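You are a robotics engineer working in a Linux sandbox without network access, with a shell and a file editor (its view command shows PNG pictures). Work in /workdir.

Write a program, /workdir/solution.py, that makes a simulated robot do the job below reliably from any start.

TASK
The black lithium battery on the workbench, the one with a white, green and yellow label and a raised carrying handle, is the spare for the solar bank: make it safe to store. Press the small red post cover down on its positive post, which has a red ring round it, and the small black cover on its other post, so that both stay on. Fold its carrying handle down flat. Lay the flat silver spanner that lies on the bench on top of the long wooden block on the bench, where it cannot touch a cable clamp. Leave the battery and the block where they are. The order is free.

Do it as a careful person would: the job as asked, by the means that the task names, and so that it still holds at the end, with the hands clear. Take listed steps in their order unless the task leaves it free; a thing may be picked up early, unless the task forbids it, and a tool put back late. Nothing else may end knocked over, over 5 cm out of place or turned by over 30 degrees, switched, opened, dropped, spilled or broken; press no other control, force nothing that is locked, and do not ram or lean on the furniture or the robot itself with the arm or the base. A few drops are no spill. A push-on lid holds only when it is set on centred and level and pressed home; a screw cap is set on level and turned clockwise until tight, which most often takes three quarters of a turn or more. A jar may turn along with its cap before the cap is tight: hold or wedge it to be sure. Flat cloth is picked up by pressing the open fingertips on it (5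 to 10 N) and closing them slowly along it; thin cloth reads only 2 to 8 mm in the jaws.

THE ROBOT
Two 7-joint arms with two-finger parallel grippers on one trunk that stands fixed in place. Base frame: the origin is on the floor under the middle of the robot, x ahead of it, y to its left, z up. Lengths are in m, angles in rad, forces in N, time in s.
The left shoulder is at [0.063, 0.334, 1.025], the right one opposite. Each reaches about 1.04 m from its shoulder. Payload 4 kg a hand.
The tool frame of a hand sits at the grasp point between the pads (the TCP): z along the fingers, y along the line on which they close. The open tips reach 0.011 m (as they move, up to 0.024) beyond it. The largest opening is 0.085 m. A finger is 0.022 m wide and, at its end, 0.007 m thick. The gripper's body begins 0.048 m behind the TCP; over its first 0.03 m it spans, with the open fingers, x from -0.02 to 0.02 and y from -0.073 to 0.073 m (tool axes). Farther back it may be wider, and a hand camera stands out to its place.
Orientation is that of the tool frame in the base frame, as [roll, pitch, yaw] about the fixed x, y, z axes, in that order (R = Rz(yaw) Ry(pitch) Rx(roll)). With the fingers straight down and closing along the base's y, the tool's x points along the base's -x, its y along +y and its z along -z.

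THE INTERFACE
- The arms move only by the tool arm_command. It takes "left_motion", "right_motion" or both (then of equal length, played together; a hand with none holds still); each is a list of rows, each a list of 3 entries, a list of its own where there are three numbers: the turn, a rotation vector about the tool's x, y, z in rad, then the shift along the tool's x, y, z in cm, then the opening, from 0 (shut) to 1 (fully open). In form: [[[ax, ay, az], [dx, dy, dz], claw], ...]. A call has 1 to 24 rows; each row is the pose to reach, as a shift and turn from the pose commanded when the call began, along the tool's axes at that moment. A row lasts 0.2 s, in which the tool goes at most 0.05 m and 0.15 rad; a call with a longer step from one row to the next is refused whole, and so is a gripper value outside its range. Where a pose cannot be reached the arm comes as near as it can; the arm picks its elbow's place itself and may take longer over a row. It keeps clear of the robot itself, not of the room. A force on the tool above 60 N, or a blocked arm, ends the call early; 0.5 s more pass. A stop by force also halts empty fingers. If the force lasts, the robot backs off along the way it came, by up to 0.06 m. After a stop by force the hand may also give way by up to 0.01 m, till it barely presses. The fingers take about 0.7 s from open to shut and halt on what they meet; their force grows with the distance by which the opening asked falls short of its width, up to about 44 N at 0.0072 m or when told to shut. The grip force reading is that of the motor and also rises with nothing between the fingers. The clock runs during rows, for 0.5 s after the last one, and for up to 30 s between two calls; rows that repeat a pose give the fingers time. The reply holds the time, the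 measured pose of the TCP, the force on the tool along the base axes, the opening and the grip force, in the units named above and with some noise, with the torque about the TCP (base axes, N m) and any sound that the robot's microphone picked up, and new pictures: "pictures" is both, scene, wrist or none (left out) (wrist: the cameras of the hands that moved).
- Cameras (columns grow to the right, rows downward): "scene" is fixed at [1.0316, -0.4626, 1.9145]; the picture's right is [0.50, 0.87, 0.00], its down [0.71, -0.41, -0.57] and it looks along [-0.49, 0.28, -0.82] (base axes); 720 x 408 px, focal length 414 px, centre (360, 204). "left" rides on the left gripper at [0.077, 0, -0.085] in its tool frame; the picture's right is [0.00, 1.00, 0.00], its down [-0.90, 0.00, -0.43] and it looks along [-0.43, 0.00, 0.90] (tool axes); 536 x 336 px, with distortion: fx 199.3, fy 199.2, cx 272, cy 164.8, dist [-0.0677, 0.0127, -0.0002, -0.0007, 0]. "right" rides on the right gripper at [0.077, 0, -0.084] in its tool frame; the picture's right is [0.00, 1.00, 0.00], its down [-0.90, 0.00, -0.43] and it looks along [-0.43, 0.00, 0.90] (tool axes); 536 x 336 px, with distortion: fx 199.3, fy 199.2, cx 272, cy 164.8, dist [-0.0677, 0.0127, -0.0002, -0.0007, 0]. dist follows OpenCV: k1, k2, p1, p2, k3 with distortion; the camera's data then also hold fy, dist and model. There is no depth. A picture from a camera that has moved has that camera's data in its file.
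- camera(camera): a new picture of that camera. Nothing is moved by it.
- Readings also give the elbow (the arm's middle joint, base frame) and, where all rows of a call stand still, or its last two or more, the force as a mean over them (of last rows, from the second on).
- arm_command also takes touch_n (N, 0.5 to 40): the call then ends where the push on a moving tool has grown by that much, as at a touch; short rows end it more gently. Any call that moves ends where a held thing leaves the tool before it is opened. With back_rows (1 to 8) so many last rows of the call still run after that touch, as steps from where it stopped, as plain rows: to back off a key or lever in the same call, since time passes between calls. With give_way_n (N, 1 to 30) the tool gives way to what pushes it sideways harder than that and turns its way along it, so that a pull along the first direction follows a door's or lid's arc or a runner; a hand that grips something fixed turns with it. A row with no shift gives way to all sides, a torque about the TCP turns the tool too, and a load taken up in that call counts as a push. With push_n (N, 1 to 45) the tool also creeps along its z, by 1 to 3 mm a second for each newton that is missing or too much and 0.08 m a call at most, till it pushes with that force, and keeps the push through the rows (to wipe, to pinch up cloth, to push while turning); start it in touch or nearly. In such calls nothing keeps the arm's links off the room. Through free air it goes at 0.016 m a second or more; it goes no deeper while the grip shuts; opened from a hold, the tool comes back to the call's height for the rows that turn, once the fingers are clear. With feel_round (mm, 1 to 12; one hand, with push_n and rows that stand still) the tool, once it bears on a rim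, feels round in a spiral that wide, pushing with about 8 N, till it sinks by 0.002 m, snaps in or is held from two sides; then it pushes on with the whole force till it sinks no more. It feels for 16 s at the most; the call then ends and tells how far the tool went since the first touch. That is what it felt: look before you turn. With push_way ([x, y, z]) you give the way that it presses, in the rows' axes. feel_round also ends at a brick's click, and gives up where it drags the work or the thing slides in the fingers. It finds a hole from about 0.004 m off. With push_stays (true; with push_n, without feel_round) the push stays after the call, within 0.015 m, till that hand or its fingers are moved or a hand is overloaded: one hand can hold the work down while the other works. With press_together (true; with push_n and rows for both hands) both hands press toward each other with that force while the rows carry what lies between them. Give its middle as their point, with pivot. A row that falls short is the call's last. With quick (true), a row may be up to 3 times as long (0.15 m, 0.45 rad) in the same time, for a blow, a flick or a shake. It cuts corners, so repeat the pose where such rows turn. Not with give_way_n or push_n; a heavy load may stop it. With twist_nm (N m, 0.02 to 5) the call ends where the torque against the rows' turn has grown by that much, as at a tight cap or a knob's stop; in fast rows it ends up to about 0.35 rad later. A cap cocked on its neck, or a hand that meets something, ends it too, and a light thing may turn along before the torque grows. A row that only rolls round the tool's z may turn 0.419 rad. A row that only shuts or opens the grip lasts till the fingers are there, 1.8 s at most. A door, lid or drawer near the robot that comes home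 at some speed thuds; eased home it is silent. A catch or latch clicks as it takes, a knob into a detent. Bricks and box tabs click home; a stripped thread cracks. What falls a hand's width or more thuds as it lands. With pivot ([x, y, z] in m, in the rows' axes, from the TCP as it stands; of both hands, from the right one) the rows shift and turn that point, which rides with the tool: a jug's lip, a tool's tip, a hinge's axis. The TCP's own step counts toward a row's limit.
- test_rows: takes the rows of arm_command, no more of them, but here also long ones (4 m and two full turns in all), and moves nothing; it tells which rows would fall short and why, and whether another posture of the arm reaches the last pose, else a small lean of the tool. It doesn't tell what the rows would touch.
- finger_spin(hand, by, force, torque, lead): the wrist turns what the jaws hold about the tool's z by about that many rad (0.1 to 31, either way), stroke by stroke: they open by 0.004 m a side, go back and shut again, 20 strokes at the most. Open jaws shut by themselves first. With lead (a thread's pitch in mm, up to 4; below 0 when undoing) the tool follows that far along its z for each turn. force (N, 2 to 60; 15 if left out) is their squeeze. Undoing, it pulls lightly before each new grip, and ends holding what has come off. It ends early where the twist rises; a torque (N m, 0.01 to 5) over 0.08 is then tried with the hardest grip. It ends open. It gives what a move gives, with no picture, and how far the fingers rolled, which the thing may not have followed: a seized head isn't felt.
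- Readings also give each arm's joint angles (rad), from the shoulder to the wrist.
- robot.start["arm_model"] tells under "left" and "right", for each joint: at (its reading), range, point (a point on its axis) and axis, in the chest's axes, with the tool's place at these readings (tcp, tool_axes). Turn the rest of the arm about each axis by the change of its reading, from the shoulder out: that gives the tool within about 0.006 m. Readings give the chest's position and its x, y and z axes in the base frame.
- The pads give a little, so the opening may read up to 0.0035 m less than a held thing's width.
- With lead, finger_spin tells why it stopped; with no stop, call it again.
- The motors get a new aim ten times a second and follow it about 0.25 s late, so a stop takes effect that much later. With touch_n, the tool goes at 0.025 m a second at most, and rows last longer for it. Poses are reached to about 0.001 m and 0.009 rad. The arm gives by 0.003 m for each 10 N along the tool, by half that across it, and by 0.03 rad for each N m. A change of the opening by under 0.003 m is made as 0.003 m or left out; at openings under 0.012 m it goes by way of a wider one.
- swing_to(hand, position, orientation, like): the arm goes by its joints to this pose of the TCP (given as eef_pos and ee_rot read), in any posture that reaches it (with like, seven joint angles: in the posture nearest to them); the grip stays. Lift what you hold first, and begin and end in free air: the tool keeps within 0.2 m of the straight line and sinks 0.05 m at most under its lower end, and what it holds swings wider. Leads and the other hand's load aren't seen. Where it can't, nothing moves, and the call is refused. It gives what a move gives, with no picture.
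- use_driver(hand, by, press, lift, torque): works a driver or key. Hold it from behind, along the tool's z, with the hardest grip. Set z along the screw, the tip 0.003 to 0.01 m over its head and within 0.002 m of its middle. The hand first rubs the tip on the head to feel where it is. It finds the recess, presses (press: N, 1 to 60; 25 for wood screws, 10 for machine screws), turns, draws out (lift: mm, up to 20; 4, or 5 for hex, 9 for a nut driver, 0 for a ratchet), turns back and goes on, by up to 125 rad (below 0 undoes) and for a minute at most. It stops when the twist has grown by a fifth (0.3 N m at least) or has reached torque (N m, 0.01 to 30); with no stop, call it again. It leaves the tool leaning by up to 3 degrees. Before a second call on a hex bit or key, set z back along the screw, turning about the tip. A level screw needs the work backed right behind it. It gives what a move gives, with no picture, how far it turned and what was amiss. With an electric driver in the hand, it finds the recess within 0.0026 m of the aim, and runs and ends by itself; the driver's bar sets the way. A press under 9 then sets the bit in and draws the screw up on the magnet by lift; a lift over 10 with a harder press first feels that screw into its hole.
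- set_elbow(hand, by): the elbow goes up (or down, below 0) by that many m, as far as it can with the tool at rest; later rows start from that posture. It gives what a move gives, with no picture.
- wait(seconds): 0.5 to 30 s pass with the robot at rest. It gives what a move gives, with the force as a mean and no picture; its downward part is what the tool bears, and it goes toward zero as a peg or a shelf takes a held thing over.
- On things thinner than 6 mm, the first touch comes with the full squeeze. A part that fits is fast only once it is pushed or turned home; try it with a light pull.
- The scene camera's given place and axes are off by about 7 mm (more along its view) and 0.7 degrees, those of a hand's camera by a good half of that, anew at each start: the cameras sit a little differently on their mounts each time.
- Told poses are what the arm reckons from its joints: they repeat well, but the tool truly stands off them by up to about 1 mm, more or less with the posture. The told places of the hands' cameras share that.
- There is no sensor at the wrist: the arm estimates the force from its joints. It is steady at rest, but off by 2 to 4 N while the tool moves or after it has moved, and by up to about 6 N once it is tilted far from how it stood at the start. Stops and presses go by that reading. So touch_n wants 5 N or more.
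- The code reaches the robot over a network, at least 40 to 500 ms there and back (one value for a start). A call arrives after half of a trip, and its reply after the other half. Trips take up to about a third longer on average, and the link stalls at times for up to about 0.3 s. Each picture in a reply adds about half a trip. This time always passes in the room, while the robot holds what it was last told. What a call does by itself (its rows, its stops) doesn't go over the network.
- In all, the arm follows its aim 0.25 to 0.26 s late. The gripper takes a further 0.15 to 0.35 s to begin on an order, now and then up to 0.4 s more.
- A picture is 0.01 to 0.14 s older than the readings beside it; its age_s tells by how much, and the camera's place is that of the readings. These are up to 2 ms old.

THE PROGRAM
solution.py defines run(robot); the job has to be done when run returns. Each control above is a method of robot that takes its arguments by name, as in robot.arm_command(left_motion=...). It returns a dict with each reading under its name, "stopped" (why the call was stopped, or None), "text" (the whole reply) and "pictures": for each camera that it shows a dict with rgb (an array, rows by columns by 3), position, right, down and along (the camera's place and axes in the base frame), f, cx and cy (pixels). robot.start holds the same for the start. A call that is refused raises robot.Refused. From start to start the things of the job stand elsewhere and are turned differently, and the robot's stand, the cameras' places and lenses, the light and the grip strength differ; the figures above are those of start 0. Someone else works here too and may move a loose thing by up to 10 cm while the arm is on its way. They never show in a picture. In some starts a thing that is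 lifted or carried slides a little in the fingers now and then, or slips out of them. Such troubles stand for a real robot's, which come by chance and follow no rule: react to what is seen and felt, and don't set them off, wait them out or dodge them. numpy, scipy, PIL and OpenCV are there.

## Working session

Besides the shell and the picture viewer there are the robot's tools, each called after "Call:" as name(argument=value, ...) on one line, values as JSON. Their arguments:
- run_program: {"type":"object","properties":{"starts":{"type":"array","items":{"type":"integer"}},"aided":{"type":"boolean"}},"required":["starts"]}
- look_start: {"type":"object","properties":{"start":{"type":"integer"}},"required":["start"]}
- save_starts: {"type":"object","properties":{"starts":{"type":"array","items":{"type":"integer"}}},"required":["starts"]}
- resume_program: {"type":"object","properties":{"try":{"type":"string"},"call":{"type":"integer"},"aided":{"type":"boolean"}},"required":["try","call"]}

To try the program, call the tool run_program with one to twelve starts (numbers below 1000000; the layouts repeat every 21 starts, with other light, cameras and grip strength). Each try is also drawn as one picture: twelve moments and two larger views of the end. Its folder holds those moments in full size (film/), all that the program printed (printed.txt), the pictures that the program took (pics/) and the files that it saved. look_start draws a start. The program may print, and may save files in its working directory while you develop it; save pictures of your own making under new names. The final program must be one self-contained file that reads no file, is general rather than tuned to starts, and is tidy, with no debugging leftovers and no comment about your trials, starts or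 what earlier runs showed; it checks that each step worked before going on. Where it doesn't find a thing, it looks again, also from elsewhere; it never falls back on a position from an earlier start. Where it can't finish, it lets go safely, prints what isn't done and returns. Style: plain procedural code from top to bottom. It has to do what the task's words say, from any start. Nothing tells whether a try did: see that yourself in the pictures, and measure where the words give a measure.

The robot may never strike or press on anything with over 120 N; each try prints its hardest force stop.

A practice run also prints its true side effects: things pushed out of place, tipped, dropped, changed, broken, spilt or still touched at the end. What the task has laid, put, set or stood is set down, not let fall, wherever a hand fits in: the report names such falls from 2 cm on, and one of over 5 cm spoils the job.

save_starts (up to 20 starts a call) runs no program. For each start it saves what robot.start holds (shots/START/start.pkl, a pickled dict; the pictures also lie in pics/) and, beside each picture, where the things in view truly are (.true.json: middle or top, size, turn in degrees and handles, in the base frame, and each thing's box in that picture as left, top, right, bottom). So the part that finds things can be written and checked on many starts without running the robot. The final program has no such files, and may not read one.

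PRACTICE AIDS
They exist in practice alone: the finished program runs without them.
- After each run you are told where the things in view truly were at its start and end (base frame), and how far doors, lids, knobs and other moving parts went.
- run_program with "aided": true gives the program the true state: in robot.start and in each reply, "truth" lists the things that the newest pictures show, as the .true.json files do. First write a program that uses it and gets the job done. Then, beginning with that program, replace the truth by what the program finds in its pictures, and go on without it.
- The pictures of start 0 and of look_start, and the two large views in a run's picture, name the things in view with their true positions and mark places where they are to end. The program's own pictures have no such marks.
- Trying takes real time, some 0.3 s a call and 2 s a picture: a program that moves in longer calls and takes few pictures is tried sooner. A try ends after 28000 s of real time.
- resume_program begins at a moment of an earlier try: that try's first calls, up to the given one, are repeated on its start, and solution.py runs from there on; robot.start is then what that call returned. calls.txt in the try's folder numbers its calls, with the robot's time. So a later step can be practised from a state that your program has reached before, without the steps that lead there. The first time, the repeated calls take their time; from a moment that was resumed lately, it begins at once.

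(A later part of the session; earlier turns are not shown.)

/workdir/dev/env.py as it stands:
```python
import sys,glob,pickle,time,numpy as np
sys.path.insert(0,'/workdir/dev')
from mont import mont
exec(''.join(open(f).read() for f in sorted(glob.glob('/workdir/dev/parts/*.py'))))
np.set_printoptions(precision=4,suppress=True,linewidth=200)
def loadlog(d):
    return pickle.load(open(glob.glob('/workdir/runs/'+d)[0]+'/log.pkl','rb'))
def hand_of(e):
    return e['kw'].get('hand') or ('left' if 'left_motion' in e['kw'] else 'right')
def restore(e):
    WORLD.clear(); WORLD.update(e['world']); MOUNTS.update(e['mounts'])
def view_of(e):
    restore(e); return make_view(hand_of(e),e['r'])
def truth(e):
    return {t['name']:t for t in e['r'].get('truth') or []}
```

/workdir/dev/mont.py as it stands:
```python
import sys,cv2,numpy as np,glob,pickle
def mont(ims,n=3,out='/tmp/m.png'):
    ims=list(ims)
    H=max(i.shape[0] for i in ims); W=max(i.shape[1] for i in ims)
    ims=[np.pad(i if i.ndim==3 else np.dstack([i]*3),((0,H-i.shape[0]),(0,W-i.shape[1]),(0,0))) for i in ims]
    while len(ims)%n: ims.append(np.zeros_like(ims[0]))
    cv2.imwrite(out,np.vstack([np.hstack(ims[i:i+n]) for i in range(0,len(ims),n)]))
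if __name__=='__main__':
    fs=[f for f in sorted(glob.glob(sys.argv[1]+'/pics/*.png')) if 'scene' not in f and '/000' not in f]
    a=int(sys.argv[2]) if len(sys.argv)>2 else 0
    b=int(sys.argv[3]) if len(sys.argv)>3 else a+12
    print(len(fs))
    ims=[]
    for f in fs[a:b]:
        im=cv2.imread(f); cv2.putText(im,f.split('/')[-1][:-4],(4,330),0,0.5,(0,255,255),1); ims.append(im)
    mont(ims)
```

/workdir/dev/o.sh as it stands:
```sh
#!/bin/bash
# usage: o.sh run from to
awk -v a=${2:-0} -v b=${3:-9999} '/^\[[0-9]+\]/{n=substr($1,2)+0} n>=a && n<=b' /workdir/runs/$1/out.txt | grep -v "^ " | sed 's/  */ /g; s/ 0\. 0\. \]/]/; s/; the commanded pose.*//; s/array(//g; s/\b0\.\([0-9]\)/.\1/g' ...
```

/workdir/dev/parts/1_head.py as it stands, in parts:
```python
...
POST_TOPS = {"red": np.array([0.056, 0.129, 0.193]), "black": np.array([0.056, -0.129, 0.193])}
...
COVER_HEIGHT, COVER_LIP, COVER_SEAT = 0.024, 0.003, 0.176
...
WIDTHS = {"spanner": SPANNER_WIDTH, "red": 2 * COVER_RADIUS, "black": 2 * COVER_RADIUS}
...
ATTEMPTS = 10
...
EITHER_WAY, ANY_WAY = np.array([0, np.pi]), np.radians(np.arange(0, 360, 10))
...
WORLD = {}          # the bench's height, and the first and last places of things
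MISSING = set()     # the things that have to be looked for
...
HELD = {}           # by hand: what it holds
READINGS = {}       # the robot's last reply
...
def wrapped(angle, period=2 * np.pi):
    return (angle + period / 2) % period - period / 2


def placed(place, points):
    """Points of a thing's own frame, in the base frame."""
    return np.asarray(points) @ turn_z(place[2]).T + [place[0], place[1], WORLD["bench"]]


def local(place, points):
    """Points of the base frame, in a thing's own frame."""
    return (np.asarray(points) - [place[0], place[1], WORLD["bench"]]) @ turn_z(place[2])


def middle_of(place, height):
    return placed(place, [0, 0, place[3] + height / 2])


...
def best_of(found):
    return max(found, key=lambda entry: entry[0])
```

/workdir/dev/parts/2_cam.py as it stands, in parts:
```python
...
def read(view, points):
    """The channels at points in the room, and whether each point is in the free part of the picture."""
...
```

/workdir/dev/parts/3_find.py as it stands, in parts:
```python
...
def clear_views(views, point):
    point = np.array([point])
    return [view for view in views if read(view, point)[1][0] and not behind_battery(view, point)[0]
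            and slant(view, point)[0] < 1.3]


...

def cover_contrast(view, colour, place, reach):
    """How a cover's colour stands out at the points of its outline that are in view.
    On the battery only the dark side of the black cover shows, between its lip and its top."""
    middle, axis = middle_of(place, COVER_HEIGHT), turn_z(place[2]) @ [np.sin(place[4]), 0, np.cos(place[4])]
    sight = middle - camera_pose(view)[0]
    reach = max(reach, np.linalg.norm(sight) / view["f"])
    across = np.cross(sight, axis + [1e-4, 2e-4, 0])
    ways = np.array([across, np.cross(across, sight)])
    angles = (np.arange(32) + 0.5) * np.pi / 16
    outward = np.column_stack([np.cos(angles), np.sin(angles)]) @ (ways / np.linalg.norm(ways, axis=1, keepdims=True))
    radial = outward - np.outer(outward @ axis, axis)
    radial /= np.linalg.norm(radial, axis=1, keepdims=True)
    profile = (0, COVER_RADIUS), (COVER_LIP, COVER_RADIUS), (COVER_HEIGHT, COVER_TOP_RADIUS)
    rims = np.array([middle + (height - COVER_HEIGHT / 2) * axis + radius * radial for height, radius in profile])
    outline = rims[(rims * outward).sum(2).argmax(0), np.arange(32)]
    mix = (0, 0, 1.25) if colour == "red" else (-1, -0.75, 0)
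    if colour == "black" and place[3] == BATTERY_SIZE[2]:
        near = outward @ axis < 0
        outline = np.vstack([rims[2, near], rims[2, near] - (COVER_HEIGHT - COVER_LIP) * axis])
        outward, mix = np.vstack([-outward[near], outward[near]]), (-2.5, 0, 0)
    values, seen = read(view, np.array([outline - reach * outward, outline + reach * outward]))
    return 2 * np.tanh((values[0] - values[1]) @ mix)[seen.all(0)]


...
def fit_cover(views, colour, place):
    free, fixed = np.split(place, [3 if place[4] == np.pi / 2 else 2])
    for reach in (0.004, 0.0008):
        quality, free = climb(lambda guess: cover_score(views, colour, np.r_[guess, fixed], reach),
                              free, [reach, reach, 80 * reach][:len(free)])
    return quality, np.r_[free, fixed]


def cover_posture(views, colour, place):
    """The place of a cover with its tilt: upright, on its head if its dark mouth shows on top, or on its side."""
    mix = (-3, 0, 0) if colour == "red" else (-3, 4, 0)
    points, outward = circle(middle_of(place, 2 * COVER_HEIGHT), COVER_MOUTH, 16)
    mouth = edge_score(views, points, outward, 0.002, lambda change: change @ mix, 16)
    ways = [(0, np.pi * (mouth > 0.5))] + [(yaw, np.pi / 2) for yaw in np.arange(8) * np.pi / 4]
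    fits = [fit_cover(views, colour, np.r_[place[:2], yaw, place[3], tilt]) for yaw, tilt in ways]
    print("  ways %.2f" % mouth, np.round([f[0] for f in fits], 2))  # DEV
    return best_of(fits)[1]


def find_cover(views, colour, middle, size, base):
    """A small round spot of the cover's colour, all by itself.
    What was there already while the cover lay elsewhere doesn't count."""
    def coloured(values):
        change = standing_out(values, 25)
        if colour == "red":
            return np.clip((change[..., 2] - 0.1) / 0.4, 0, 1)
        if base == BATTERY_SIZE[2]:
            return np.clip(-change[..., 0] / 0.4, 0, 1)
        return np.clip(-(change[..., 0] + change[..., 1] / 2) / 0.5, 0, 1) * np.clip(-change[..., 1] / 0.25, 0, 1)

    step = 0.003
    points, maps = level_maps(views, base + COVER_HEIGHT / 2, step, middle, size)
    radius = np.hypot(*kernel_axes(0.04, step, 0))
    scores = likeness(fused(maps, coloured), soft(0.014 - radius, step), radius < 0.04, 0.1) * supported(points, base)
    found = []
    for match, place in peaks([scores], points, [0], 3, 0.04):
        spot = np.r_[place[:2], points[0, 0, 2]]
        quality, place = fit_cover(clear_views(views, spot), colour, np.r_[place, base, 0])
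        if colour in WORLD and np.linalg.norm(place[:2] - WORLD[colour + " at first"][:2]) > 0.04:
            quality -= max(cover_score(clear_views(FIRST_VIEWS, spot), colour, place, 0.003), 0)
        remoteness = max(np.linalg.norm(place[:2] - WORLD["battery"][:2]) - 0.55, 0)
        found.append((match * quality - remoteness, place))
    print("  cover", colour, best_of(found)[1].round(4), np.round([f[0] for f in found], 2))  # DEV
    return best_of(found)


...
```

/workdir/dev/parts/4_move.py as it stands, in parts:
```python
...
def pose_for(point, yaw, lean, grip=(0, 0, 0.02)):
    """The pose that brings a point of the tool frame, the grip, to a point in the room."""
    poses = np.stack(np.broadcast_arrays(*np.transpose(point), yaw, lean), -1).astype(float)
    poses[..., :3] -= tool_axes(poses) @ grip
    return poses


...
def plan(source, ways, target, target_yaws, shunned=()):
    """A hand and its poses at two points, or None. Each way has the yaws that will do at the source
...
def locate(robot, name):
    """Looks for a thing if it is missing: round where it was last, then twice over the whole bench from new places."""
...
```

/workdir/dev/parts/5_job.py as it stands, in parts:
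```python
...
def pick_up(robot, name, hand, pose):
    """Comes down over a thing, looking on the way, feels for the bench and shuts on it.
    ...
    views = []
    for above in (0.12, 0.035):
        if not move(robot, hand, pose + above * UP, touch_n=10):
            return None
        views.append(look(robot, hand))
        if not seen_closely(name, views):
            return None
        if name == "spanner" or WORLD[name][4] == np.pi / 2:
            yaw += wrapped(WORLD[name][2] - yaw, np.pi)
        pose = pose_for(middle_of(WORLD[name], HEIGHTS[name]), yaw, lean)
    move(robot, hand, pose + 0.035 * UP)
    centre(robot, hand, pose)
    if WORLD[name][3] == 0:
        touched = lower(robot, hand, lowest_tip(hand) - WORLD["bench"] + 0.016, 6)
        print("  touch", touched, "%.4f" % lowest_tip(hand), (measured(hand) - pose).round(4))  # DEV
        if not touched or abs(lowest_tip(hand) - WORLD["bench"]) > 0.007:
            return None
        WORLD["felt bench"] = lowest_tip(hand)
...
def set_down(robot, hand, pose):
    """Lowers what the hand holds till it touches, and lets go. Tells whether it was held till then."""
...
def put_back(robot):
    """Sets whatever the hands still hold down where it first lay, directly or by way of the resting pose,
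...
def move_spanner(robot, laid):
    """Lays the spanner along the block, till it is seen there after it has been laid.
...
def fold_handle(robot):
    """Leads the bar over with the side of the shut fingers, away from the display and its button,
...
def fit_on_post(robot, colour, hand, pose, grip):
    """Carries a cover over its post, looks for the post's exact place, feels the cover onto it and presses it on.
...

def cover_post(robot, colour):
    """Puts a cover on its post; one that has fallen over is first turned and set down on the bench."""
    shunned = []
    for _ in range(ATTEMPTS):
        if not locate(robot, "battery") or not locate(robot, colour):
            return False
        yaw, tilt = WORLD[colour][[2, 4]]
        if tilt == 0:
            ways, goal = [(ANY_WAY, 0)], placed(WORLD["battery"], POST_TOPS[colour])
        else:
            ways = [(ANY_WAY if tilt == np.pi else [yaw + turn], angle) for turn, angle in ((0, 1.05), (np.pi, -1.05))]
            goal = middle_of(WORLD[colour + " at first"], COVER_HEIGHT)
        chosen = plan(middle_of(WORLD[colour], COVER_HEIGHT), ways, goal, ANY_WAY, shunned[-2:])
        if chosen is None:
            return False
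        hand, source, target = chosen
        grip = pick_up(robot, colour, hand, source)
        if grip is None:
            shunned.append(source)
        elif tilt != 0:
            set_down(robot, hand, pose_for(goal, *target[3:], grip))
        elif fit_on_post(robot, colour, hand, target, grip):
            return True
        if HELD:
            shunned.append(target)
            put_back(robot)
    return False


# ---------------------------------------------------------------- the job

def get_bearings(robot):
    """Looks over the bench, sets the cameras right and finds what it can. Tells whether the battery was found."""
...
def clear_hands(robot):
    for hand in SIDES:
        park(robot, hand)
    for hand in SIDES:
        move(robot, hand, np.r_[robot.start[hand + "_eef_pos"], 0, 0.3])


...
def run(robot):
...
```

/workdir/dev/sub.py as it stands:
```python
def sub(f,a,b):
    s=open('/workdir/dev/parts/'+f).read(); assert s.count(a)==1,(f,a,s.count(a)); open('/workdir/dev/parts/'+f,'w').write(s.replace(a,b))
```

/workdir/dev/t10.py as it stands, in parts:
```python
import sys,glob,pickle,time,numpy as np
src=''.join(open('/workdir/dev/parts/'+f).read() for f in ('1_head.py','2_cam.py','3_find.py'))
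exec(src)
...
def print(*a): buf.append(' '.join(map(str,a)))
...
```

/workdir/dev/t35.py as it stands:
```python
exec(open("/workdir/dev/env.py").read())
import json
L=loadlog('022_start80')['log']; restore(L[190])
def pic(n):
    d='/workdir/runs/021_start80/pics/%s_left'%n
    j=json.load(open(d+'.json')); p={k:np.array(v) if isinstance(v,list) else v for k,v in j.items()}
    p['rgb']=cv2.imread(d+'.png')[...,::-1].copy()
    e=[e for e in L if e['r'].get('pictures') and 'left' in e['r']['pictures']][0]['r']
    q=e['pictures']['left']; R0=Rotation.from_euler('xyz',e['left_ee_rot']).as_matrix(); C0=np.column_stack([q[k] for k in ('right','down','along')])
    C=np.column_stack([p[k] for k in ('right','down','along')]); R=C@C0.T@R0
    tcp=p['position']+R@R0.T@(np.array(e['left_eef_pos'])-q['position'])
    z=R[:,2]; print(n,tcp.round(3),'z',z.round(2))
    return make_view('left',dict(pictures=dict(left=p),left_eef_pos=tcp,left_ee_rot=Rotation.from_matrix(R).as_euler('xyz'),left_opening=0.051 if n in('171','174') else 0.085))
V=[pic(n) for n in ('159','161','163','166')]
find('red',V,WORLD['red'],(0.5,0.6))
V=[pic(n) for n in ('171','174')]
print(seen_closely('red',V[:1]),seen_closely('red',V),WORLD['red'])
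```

```bash
cd /workdir/dev && python3 - <<'EOF'
from sub import sub
H,C,F,M,J='1_head.py','2_cam.py','3_find.py','4_move.py','5_job.py'
sub(H,'''def middle_of(place, height):''','''def distance(first, second):
    """The level distance between two points, places or poses."""
    return np.linalg.norm(first[:2] - second[:2])


def middle_of(place, height):''')
sub(F,'''    """The place of a cover with its tilt: upright, on its head if its dark mouth shows on top, or on its side."""
''','''    """The place of a cover with its tilt: upright, on its head if its dark mouth shows on top, or on its side.
    Seen aslant, standing and lying look alike, so the known one of the two has a head start."""
''')
sub(F,'''    return best_of(fits)[1]


def find_cover''','''    was_lying = place[4] == np.pi / 2
    return best_of([(quality + 0.05 * ((fit[4] == np.pi / 2) == was_lying), fit) for quality, fit in fits])[1]


def find_cover''')
sub(F,'np.linalg.norm(place[:2] - WORLD[colour + " at first"][:2]) > 0.04','distance(place, WORLD[colour + " at first"]) > 0.04')
sub(F,'max(np.linalg.norm(place[:2] - WORLD["battery"][:2]) - 0.55, 0)','max(distance(place, WORLD["battery"]) - 0.55, 0)')
sub(J,'yaw += wrapped(WORLD[name][2] - yaw, np.pi)\n','yaw += wrapped(WORLD[name][2] - yaw, np.pi / 2)\n')
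old=open('parts/5_job.py').read()
a=old.index('def cover_post('); b=old.index('# ---------------------------------------------------------------- the job')
new='''def cover_moves(colour):
    """The ways to take a cover and the points to bring it to, the most useful first. An upright one goes onto its post,
    and a fallen one is stood up on a spot that is known to be free; or else it goes there as it is, to gain room."""
    place, post = WORLD[colour], placed(WORLD["battery"], POST_TOPS[colour])
    yaw, tilt = place[[2, 4]]
    gone = [name for name in WIDTHS if name in WORLD and distance(WORLD[name], WORLD[name + " at first"]) > 0.1]
    spots = [middle_of(WORLD[name + " at first"], COVER_HEIGHT) for name in dict.fromkeys([colour] + gone)]
    as_it_is = [(yaw + np.arange(4) * np.pi / 2 if tilt == np.pi / 2 else ANY_WAY, 0)]
    turning = [(ANY_WAY if tilt == np.pi else [yaw + turn], angle) for turn, angle in ((0, 1.05), (np.pi, -1.05))]
    useful = [(as_it_is, post)] if tilt == 0 else [(turning, spot) for spot in spots]
    return useful + [(as_it_is, spot) for spot in spots if distance(spot, place) > 0.05]


def cover_post(robot, colour):
    """Moves a cover till it is seated on its post. Poses that didn't work are shunned in the next attempts."""
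    shunned = []
    for _ in range(ATTEMPTS):
        if not locate(robot, "battery") or not locate(robot, colour):
            return False
        for ways, goal in cover_moves(colour):
            chosen = plan(middle_of(WORLD[colour], COVER_HEIGHT), ways, goal, ANY_WAY, shunned[-2:])
            if chosen is not None:
                break
        if chosen is None:
            MISSING.add(colour)
            continue
        hand, source, target = chosen
        grip = pick_up(robot, colour, hand, source)
        if grip is None:
            shunned.append(source)
        elif goal[2] < WORLD["bench"] + COVER_SEAT:
            set_down(robot, hand, pose_for(goal, *target[3:], grip))
        elif fit_on_post(robot, colour, hand, target, grip):
            return True
        if HELD:
            shunned.append(target)
            put_back(robot)
    return False


'''
open('parts/5_job.py','w').write(old[:a]+new+old[b:])
EOF
python3 t35.py | tail -2
cat > exp4.py <<'EOF'


# EXPERIMENT: lay the red cover on its side close to the battery, then fit it
def _carry(robot, colour, ways, goal, yaws):
    for _ in range(4):
        locate(robot, colour)
        chosen = plan(middle_of(WORLD[colour], COVER_HEIGHT), ways(), goal, yaws)
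        if chosen is None: print("no plan for set-up"); return None
        hand, source, target = chosen
        grip = pick_up(robot, colour, hand, source)
        if grip is not None:
            ok = set_down(robot, hand, pose_for(goal, *target[3:], grip)); put_back(robot)
            if ok: return target[3]
def _run(robot):
    get_bearings(robot)
    move_spanner(robot, False); fold_handle(robot)
    rng = np.random.default_rng(int(WORLD["battery"][1] * 1e6) % 1000)
    free = middle_of(WORLD["spanner at first"], COVER_HEIGHT)
    yaw = _carry(robot, "red", lambda: [(ANY_WAY, 1.2)], free, ANY_WAY)
    if yaw is None:
        yaw = _carry(robot, "red", lambda: [(ANY_WAY, 0)], free, ANY_WAY)
        yaw = _carry(robot, "red", lambda: [(ANY_WAY, 1.2)], free, ANY_WAY)
    b = WORLD["battery"]
    side = np.sign(local(b, free)[1])
    tight = placed(b, [rng.uniform(-0.03, 0.03), side * 0.225, COVER_HEIGHT / 2])
    quarter = rng.integers(4)
    _carry(robot, "red", lambda: [(WORLD["red"][2] + quarter * np.pi / 2 + np.zeros(1), 0)] if WORLD["red"][4] else [(ANY_WAY, 0)], tight, ANY_WAY)
    locate(robot, "red")
    print("set up", quarter, WORLD["red"].round(2), [(t["centre"], t["tilt"]) for t in READINGS["truth"] if "red post" in t["name"]])
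    print("result", cover_post(robot, "red"))
    clear_hands(robot)
EOF
cd .. && python3 dev/build.py dev exp4.py
```

```text
  close [0.4801 0.1247 0.     0.     0.    ] 1.07
True True [0.4801 0.1247 0.     0.     0.    ]
1334 lines
```

Call:
run_program(starts=[80,59,62,70], aided=true)

```text
start 80: the program ran to its end; ended at 688 s after 297 calls; force stops 0; side effects: lithium red cover tipped; picture: runs/023_start80/film.png
truly, at the start (base frame, m): lithium battery middle [0.429, 0.347, 0.917], turned -11.0 degrees; handle of battery zero four two one middle [0.417, 0.349, 1.056], turned to 90.0 degrees (shut 0.0, open 92.0); spanner middle [0.385, 0.029, 0.823], turned -96.0 degrees; long wood block middle [0.57, -0.294, 0.839], turned -15.0 degrees; gauge button of battery zero four two one middle [0.485, 0.373, 1.012], slid to -0.0 (shut 0.0, open 0.002)
truly, at the end (base frame, m): lithium battery middle [0.429, 0.347, 0.917], turned -11.0 degrees; handle of battery zero four two one middle [0.378, 0.357, 1.016], turned to -0.0 degrees (shut 0.0, open 92.0); spanner middle [0.57, -0.294, 0.861], turned 165.0 degrees; long wood block middle [0.57, -0.294, 0.839], turned -15.0 degrees; gauge button of battery zero four two one middle [0.485, 0.373, 1.012], slid to -0.0 (shut 0.0, open 0.002)
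truly, parts that move: handle of battery zero four two one turns from 0 (shut) to 92 (open) degrees: 90 at the start, -0 to 90 on the way, -0 at the end; gauge button of battery zero four two one slides from 0 (shut) to 2 (open) mm: -0 at the start, -0 to -0 on the way, -0 at the end; wing nut of the left red link clamp turns from 0 (shut) to 180 (open) degrees: 0 at the start, 0 to 0 on the way, 0 at the end; wing nut of the left black link clamp turns from 0 (shut) to 180 (open) degrees: 0 at the start, 0 to 0 on the way, 0 at the end; multimeter dial turns from -50 (shut) to 50 (open) degrees: 0 at the start, 0 to 0 on the way, 0 at the end; wing nut of the black inverter clamp turns from 0 (shut) to 180 (open) degrees: 0 at the start, 0 to 0 on the way, 0 at the end; wing nut of the right red link clamp turns from 0 (shut) to 180 (open) degrees: -0 at the start, -0 to -0 on the way, -0 at the end; wing nut of the right black link clamp turns from 0 (shut) to 180 (open) degrees: -0 at the start, -0 to -0 on the way, -0 at the end
set up 0 [0.36 0.13 0.   0.   0.  ] [([0.364, 0.131, 0.832], 91)]
result False
calls 297 slips 0

start 59: the program ran to its end; ended at 709 s after 319 calls; force stops 0; side effects: none; picture: runs/023_start59/film.png
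truly, at the start (base frame, m): lithium battery middle [0.429, 0.347, 0.917], turned -11.0 degrees; handle of battery zero four two one middle [0.417, 0.349, 1.056], turned to 90.0 degrees (shut 0.0, open 92.0); spanner middle [0.385, 0.028, 0.823], turned -96.0 degrees; long wood block middle [0.57, -0.294, 0.839], turned -15.0 degrees; gauge button of battery zero four two one middle [0.485, 0.373, 1.012], slid to -0.0 (shut 0.0, open 0.002); red post cover middle [0.49, 0.13, 0.832], turned -90.0 degrees
truly, at the end (base frame, m): lithium battery middle [0.429, 0.347, 0.917], turned -11.0 degrees; handle of battery zero four two one middle [0.378, 0.357, 1.016], turned to -0.0 degrees (shut 0.0, open 92.0); spanner middle [0.569, -0.292, 0.861], turned 165.0 degrees; long wood block middle [0.57, -0.294, 0.839], turned -15.0 degrees; gauge button of battery zero four two one middle [0.485, 0.373, 1.012], slid to -0.0 (shut 0.0, open 0.002); red post cover middle [0.509, 0.463, 1.008], turned -26.0 degrees
truly, parts that move: handle of battery zero four two one turns from 0 (shut) to 92 (open) degrees: 90 at the start, -0 to 90 on the way, -0 at the end; gauge button of battery zero four two one slides from 0 (shut) to 2 (open) mm: -0 at the start, -0 to -0 on the way, -0 at the end; wing nut of the left red link clamp turns from 0 (shut) to 180 (open) degrees: 0 at the start, 0 to 0 on the way, 0 at the end; wing nut of the left black link clamp turns from 0 (shut) to 180 (open) degrees: 0 at the start, 0 to 0 on the way, 0 at the end; multimeter dial turns from -50 (shut) to 50 (open) degrees: 0 at the start, 0 to 0 on the way, 0 at the end; wing nut of the black inverter clamp turns from 0 (shut) to 180 (open) degrees: 0 at the start, 0 to 0 on the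 way, 0 at the end; wing nut of the right red link clamp turns from 0 (shut) to 180 (open) degrees: -0 at the start, -0 to -0 on the way, -0 at the end; wing nut of the right black link clamp turns from 0 (shut) to 180 (open) degrees: -0 at the start, -0 to -0 on the way, -0 at the end
set up 0 [0.36 0.14 0.   0.   0.  ] [([0.358, 0.135, 0.832], 91)]
result True
calls 319 slips 0

start 62: the program ran to its end; ended at 488 s after 231 calls; force stops 0; side effects: none; picture: runs/023_start62/film.png
truly, at the start (base frame, m): lithium battery middle [0.56, 0.1, 0.917], turned 180.0 degrees; handle of battery zero four two one middle [0.572, 0.1, 1.056], turned to 90.0 degrees (shut 0.0, open 92.0); spanner middle [0.565, -0.242, 0.823], turned 9.0 degrees; long wood block middle [0.506, -0.428, 0.839], turned 179.0 degrees; gauge button of battery zero four two one middle [0.51, 0.064, 1.012], slid to -0.0 (shut 0.0, open 0.002)
truly, at the end (base frame, m): lithium battery middle [0.56, 0.1, 0.917], turned 180.0 degrees; handle of battery zero four two one middle [0.612, 0.1, 1.016], turned to -0.0 degrees (shut 0.0, open 92.0); spanner middle [0.508, -0.427, 0.861], turned -1.0 degrees; long wood block middle [0.506, -0.428, 0.839], turned 179.0 degrees; red post cover middle [0.504, -0.029, 1.008], turned -83.0 degrees; gauge button of battery zero four two one middle [0.51, 0.064, 1.012], slid to -0.0 (shut 0.0, open 0.002)
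truly, parts that move: handle of battery zero four two one turns from 0 (shut) to 92 (open) degrees: 90 at the start, -0 to 90 on the way, -0 at the end; gauge button of battery zero four two one slides from 0 (shut) to 2 (open) mm: -0 at the start, -0 to -0 on the way, -0 at the end; wing nut of the left red link clamp turns from 0 (shut) to 180 (open) degrees: 0 at the start, 0 to 0 on the way, 0 at the end; multimeter dial turns from -50 (shut) to 50 (open) degrees: 0 at the start, 0 to 0 on the way, 0 at the end; wing nut of the left black link clamp turns from 0 (shut) to 180 (open) degrees: 0 at the start, 0 to 0 on the way, 0 at the end; wing nut of the black inverter clamp turns from 0 (shut) to 180 (open) degrees: 0 at the start, 0 to 0 on the way, 0 at the end; wing nut of the right red link clamp turns from 0 (shut) to 180 (open) degrees: -0 at the start, -0 to -0 on the way, -0 at the end; wing nut of the right black link clamp turns from 0 (shut) to 180 (open) degrees: -0 at the start, -0 to -0 on the way, -0 at the end
set up 2 [ 0.55 -0.12  0.    0.    0.  ] [([0.552, -0.123, 0.832], 91)]
result True
calls 231 slips 0

start 70: the program ran to its end; ended at 403 s after 194 calls; force stops 0; side effects: none; picture: runs/023_start70/film.png
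truly, at the start (base frame, m): lithium battery middle [0.478, 0.1, 0.917], turned 178.0 degrees; handle of battery zero four two one middle [0.49, 0.099, 1.056], turned to 90.0 degrees (shut 0.0, open 92.0); spanner middle [0.438, -0.331, 0.823], turned 84.0 degrees; long wood block middle [0.465, -0.548, 0.839], turned 50.0 degrees; gauge button of battery zero four two one middle [0.427, 0.066, 1.012], slid to -0.0 (shut 0.0, open 0.002)
truly, at the end (base frame, m): lithium battery middle [0.478, 0.1, 0.917], turned 178.0 degrees; handle of battery zero four two one middle [0.53, 0.098, 1.016], turned to -0.0 degrees (shut 0.0, open 92.0); spanner middle [0.464, -0.546, 0.861], turned 50.0 degrees; long wood block middle [0.465, -0.548, 0.839], turned 50.0 degrees; gauge button of battery zero four two one middle [0.427, 0.066, 1.012], slid to -0.0 (shut 0.0, open 0.002); red post cover middle [0.418, -0.027, 1.008], turned 18.0 degrees
truly, parts that move: handle of battery zero four two one turns from 0 (shut) to 92 (open) degrees: 90 at the start, -0 to 90 on the way, -0 at the end; gauge button of battery zero four two one slides from 0 (shut) to 2 (open) mm: -0 at the start, -0 to -0 on the way, -0 at the end; multimeter dial turns from -50 (shut) to 50 (open) degrees: 0 at the start, 0 to 0 on the way, 0 at the end; wing nut of the left red link clamp turns from 0 (shut) to 180 (open) degrees: 0 at the start, 0 to 0 on the way, 0 at the end; wing nut of the left black link clamp turns from 0 (shut) to 180 (open) degrees: 0 at the start, 0 to 0 on the way, 0 at the end; wing nut of the black inverter clamp turns from 0 (shut) to 180 (open) degrees: 0 at the start, 0 to 0 on the way, 0 at the end; wing nut of the right red link clamp turns from 0 (shut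) to 180 (open) degrees: -0 at the start, -0 to -0 on the way, -0 at the end; wing nut of the right black link clamp turns from 0 (shut) to 180 (open) degrees: -0 at the start, -0 to -0 on the way, -0 at the end
no plan for set-up
set up 0 [ 0.43 -0.33  2.35  0.    1.57] [([0.43, -0.327, 0.832], 91)]
result True
calls 194 slips 0
```

```bash
cd /workdir && for r in 80 59; do echo == $r; bash dev/o.sh 023_start$r 0 400 | sed -n '/set up/,$p' | grep "plan\|ways\|close\|touch\|down\|top\|STOP" | sed 's/plan -inf None/X/' | cut -c1-100 | head -36 | tr '\n' ';' ; echo; done
```

```text
== 80
[162] plan -.71 ['left', [ .37, .13, .85, -1.22, -.3 ]), [ .51, .47, 1.03, .7 , -.3 ])];[167] close [.3668 .132 0.] .77;[169] ways .20 [.72 .69 1.14 1.14 .7 .92 .92 .92 .69];[169] close [.3634 .1334 1.0731 0. 1.5708] 1.17;[169] X;[169] X;[169] plan -1.09 ['right', [.36, .12, .85, 1.07, .75]), [.48, .12, .85, .87, .75])];[177] close [.364 .1325 1.0823 0. 1.5708] .76;[179] ways -.20 [.83 .58 .78 .78 .54 .54 .59 .59 .58];[179] close [.3653 .1346 0.] .75;[179] plan -1.51 ['left', [.36, .13, .85, .7 , .6 ]), [.5 , .46, 1.03, .35, .6 ])];[186] close [.3638 .1331 0.] .98;[188] ways -.38 [.85 .75 .93 .93 .7 .7 .73 .73 .75];[188] close [.3638 .1328 1.076 0. 1.5708] .96;[188] X;[188] X;[188] plan -2.56 ['right', [.36, .12, .85, 1.08, .75]), [.48, .12, .85, .87, .75])];[195] close [.3642 .1322 1.0678 0. 1.5708] .77;[197] ways -.20 [.82 .63 .79 .79 .54 .54 .61 .61 .63];[197] close [.3639 .1323 1.0783 0. 1.5708] .82;[202] touch True .8201 [-.0002 -.0004 -.0024];[208] set down True True [-.0002 -.0001 .0013];[224] plan -1.11 ['left', [.49, .12, .85, 1.57, .75]), [.5 , .46, 1.03, .35, .75])];[229] close [.4905 .1349 0.] 1.05;[231] ways -.27 [.9 .69 .97 .97 .74 .72 .72 .6 .79];[231] close [.4898 .1333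 .9202 0. 1.5708] 1.01;[231] X;[231] X;[231] plan -1.70 ['right', [.5 , .13, .85, 2.49, .75]), [.37, .02, .85, .52, .75])];[240] close [.489 .1313 .9081 0. 1.5708] .76;[242] ways -.18 [.83 .76 .76 .66 .66 .66 .62 .66 .67];[242] close [.4887 .1323 0.] .71;[242] plan -2.02 ['left', [.48, .12, .85, .87, .75]), [.5 , .46, 1.03, .35, .75])];[250] close [.4917 .1355 0.] 1.02;[252] ways -.24 [.91 .63 1.02 .59 .73 .52 .79 .59 .77];[252] close [.4905 .1331 .9047 0. 1.5708] 1.03;
== 59
[141] plan -.73 ['left', [ .36, .13, .85, -1.4 , -.3 ]), [ .52, .46, 1.03, -.17, -.3 ])];[146] close [.3605 .1357 0.] .75;[148] ways .15 [.66 .69 1.12 1.12 .77 .8 .8 .8 .69];[148] close [.3591 .1364 1.0812 0. 1.5708] 1.20;[148] X;[148] X;[148] plan -1.27 ['right', [.35, .12, .85, 1.08, .75]), [.48, .12, .85, .87, .75])];[156] close [.3579 .1354 1.0447 0. 1.5708] .81;[158] ways -.25 [.8 .62 .81 .81 .6 .54 .62 .62 .62];[158] close [.3582 .1348 1.0474 0. 1.5708] .83;[163] touch True .8196 [ .0007 -.001 -.0059];[169] set down True True [-.0008 .0001 -.0021];[185] plan -1.13 ['left', [.49, .12, .85, 1.75, .75]), [.5 , .46, 1.03, .35, .75])];[190] close [.4905 .1346 0.] .92;[192] ways -.27 [.78 .63 .81 .81 .62 .51 .65 .69 .69];[192] close [.4911 .1355 0.] .66;[197] touch True .8207 [ .0002 -.0003 -.0047];[210] plan -1.84 ['left', [ .5 , .13, .85, -.7 , -.4 ]), [ .51, .47, 1.03, 1.22, -.4 ])];[215] close [.49 .1365 0.] .60;[217] ways -.25 [.52 .82 .82 .82 .57 .63 .63 .51 .51];[217] close [.492 .1346 .7933 0. 1.5708] .86;[217] X;[217] X;[217] plan -2.00 ['right', [.48, .12, .85, .79, .75]), [.37, .02, .85, .52, .75])];[226] close [.492 .1325 .8399 0. 1.5708] .90;[228] ways -.13 [.83 .94 .94 .69 .7 .65 .65 .69 .69];[228] close [.4922 .1326 .8482 0. 1.5708] .98;[230] touch True .8203 [ .0003 .0001 -.0051];[236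] set down True True [ .0007 -.0003 -.0008];[251] plan -.16 ['left', [ .38, .03, .85, -.7 , 0. ]), [.51, .46, 1.03, .35, 0. ])];[255] close [.3834 .0308 0.] .78;[257] ways .10 [.65 .83 .82 .61 .61 .71 .71 .58 .58];[257] close [.3836 .0318 .5043 0. 1.5708] .88;[257] plan -.72 ['right', [.38, .03, .85, .5 , 0. ]), [.48, .12, .84, .87, 1.05])];[264] close [.3831 .0313 .5381 0. 1.5708] .88;[266] ways -.33 [.81 .88 .88 .77 .77 .76 .76 .75 .75];
```

```bash
cd /workdir && cat > dev/t37.py <<'EOF'
exec(open("/workdir/dev/env.py").read())
import os,re
from multiprocessing import Pool
P=print
def print(*a): pass
def margin(views,colour,place):
    ways=[(0,0)]+[(yaw,np.pi/2) for yaw in np.arange(8)*np.pi/4]
    f=[fit_cover(views,colour,np.r_[place[:2],yaw,0,tilt])[0] for yaw,tilt in ways]
    return max(f[1:])-f[0]
def one(run):
    L=loadlog(run)['log']; out=[]; since=[]; n=0
    for i,e in enumerate(L):
        h=hand_of(e)
        if e['held']: since=[]
        if not (e['r'].get('pictures') and 'look' in e['stack']) or e['held']: continue
        since.append(e)
        if 'pick_up' in e['stack'] and len(since)>1 and 'pick_up' in since[-2]['stack'] and L[i-2] is since[-2] and 'move_spanner' not in e['stack']:
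            restore(e); tcp=np.array(e['r'][h+'_eef_pos'])
            colour=min(('red','black'),key=lambda c:distance(WORLD[c],tcp)); place=WORLD[colour].copy()
            if place[3]: continue
            t=truth(e).get(colour+' post cover')
            if t is None: continue
            lying=60<t['tilt']<120
            V=[view_of(x) for x in since if 'survey' not in x['stack']]; restore(e)
            spot=middle_of(place,COVER_HEIGHT)
            W=[v for v in clear_views(V[:-2],spot) if np.linalg.norm(v['position']-spot)<0.45]
            if not W: continue
            out.append((int(lying),run[:3]+'/'+run[9:],colour[0],round(e['aims'][h][4],2),len(W),round(margin(V[-2:],colour,place),2),round(margin(W[-6:]+V[-2:],colour,place),2)))
    return out
runs=[os.path.basename(d) for d in sorted(glob.glob('/workdir/runs/01[34]_*')+glob.glob('/workdir/runs/02[34]_*'))]
with Pool(4) as p: R=sum(p.map(one,runs),[])
for ly in (0,1):
    S=[r for r in R if r[0]==ly]
    P('lying' if ly else 'standing',len(S))
    P(' two :',sorted(float(r[5]) for r in S)); P(' all :',sorted(float(r[6]) for r in S))
P([r[1:] for r in R if (r[6]<0.03)==bool(r[0]) ])
EOF
time python3 dev/t37.py | sed 's/np.float64//g; s/0\././g'
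```

```text
standing 23
 two : [-.53, -.44, -.42, -.38, -.38, -.37, -.36, -.36, -.35, -.34, -.34, -.32, -.32, -.24, -.23, -.22, -.2, -.17, -.16, -.11, -.11, -.09, -.07]
 all : [-.53, -.47, -.47, -.46, -.46, -.45, -.45, -.45, -.44, -.43, -.41, -.41, -.4, -.39, -.31, -.24, -.24, -.23, -.19, -.12, -.1, -.1, -.09]
lying 61
 two : [-.12, -.07, -.07, -.05, -.03, -.03, -.0, .02, .03, .07, .07, .07, .07, .07, .08, .08, .08, .09, .09, .1, .1, .11, .11, .11, .12, .12, .12, .12, .13, .13, .13, .14, .14, .15, .16, .17, .18, .18, .19, .19, .19, .21, .22, .22, .22, .24, .24, .25, .25, .26, .27, .28, .29, .3, .37, .37, .4, .42, .44, .45, .47]
 all : [-.05, -.05, -.05, -.04, -.03, -.03, -.02, -.01, -.01, -.0, -.0, .01, .01, .02, .03, .03, .03, .03, .03, .03, .03, .03, .04, .05, .05, .05, .06, .06, .06, .06, .06, .07, .07, .07, .07, .08, .08, .09, .09, .09, .09, .09, .09, .1, .1, .1, .1, .11, .11, .12, .13, .13, .14, .14, .14, .14, .15, .19, .19, .29, .34]
[('013/22', 'r', (.15), 4, (.13), (.02)), ('013/24', 'b', (1.05), 4, (.24), (.01)), ('013/24', 'r', (1.05), 6, (.25), (-.0)), ('014/36', 'r', (-.15), 4, (.07), (-.05)), ('023/59', 'r', (.75), 4, (.03), (-.02)), ('023/59', 'r', (-.4), 9, (.3), (-.0)), ('023/59', 'r', (.0), 4, (.18), (-.01)), ('023/62', 'r', (.6), 4, (.08), (-.04)), ('023/62', 'r', (-.3), 6, (.14), (-.01)), ('023/80', 'r', (.6), 6, (-.07), (.01)), ('023/80', 'r', (.75), 6, (-.07), (-.05)), ('023/80', 'r', (.75), 8, (.11), (-.03)), ('023/80', 'r', (.75), 10, (-.12), (-.05)), ('023/80', 'r', (.75), 12, (.12), (-.03))]
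real	1m36.973s
user	2m48.120s
sys	0m0.676s
```

```bash
cd /workdir && rm -rf dev/parts_v4 && cp -r dev/parts dev/parts_v4 && cd dev && python3 - <<'EOF'
from sub import sub
F='3_find.py'
sub(F,'''    angles = (np.arange(32) + 0.5) * np.pi / 16
    outward = np.column_stack([np.cos(angles), np.sin(angles)]) @ (ways / np.linalg.norm(ways, axis=1, keepdims=True))
''','''    ways /= np.linalg.norm(ways, axis=1, keepdims=True)
    angles = (np.arange(32) + 0.5) * np.pi / 16
    outward = np.column_stack([np.cos(angles), np.sin(angles)]) @ ways
''')
sub(F,'''        outward, mix = np.vstack([-outward[near], outward[near]]), (-2.5, 0, 0)
''','''        outward, mix = np.vstack([-outward[near], outward[near]]), (-2.5, 0, 0)
    else:
        outline, outward = np.hsplit(evenly_spread(np.hstack([outline, outward]), outline @ ways.T), 2)
''')
sub(F,'''def cover_contrast(view''','''def evenly_spread(values, loop):
    """Values that belong to the corners of a closed loop, at as many points evenly spread along it."""
    lengths = np.linalg.norm(loop - np.roll(loop, 1, axis=0), axis=1).cumsum()
    marks = np.linspace(0, lengths[-1], len(loop), endpoint=False)
    return np.column_stack([np.interp(marks, lengths, column, period=lengths[-1]) for column in values.T])


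def cover_contrast(view''')
EOF
cd .. && time python3 dev/t37.py | sed 's/np.float64//g; s/0\././g'; python3 dev/t35.py | tail -3
```

```text
standing 23
 two : [-.2, -.19, -.16, -.16, -.16, -.15, -.15, -.15, -.15, -.14, -.14, -.13, -.13, -.12, -.09, -.09, -.08, -.08, -.08, -.06, -.06, -.02, .04]
 all : [-.3, -.27, -.27, -.25, -.23, -.23, -.23, -.23, -.22, -.22, -.22, -.21, -.21, -.21, -.21, -.2, -.16, -.15, -.13, .04, .05, .07, .11]
lying 61
 two : [.05, .06, .06, .07, .07, .08, .09, .1, .1, .12, .12, .13, .14, .15, .15, .15, .15, .15, .16, .16, .16, .16, .17, .17, .17, .18, .18, .18, .19, .19, .2, .21, .21, .21, .22, .22, .22, .24, .24, .25, .26, .28, .29, .29, .29, .31, .31, .31, .32, .33, .34, .34, .35, .35, .37, .41, .41, .42, .46, .48, .51]
 all : [.07, .08, .1, .1, .11, .12, .12, .13, .13, .15, .15, .15, .15, .15, .16, .16, .17, .17, .17, .17, .17, .17, .18, .18, .18, .18, .18, .18, .19, .19, .19, .19, .19, .19, .2, .2, .2, .2, .21, .21, .21, .22, .22, .22, .22, .22, .23, .23, .23, .24, .24, .24, .24, .26, .27, .28, .28, .28, .3, .31, .31]
[('014/22', 'r', (.15), 4, (-.02), (.11)), ('014/22', 'r', (.0), 6, (.04), (.07)), ('014/36', 'r', (.0), 4, (-.06), (.05)), ('014/36', 'r', (1.05), 6, (-.08), (.04))]
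  ways 0.12 [1.08 0.56 1.07 1.07 1.07 0.6  1.02 1.02 1.02]
  close [0.48   0.1246 0.     0.     0.    ] 1.04
True True [0.48   0.1246 0.     0.     0.    ]
real	2m33.241s
user	4m27.283s
sys	0m0.680s
```

```bash
cd /workdir && ls dev dev/parts && wc -l dev/parts/* && cat dev/build.py
```

```text
dev:
base.py
build.py
cal.pkl
data.py
det.py
env.py
exp1.py
exp2.py
exp3.py
exp4.py
final_v1.py
mont.py
o.sh
parts
parts_v1
parts_v2
parts_v3
parts_v4
show.py
sub.py
sumr.py
survey.py
t1.py
t10.py
t11.py
t12.py
t13.py
t14.py
t15.py
t16.py
t17.py
t18.py
t19.py
t2.py
t20.py
t21.py
t22.py
t23.py
t24.py
t25.py
t26.py
t27.py
t28.py
t29.py
t3.py
t30.py
t31.py
t32.py
t33.py
t34.py
t35.py
t36.py
t37.py
t4.py
t5.py
t6.py
t7.py
t8.py
t9.py
vis.py
wrap.py

dev/parts:
1_head.py
2_cam.py
3_find.py
4_move.py
5_job.py
  120 dev/parts/1_head.py
  173 dev/parts/2_cam.py
  353 dev/parts/3_find.py
  279 dev/parts/4_move.py
  355 dev/parts/5_job.py
 1280 total
import sys,glob
src=''.join(open(f).read() for f in sorted(glob.glob('/workdir/dev/parts/*.py')))
if sys.argv[1]=='dev':
    src+=open('/workdir/dev/wrap.py').read()
    for f in sys.argv[2:]: src+=open('/workdir/dev/'+f).read()
else:
    src=''.join(l for l in src.splitlines(True) if not l.rstrip().endswith('# DEV'))
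compile(src,'solution.py','exec')
open('/workdir/solution.py','w').write(src)
print(len(src.splitlines()),'lines')
```

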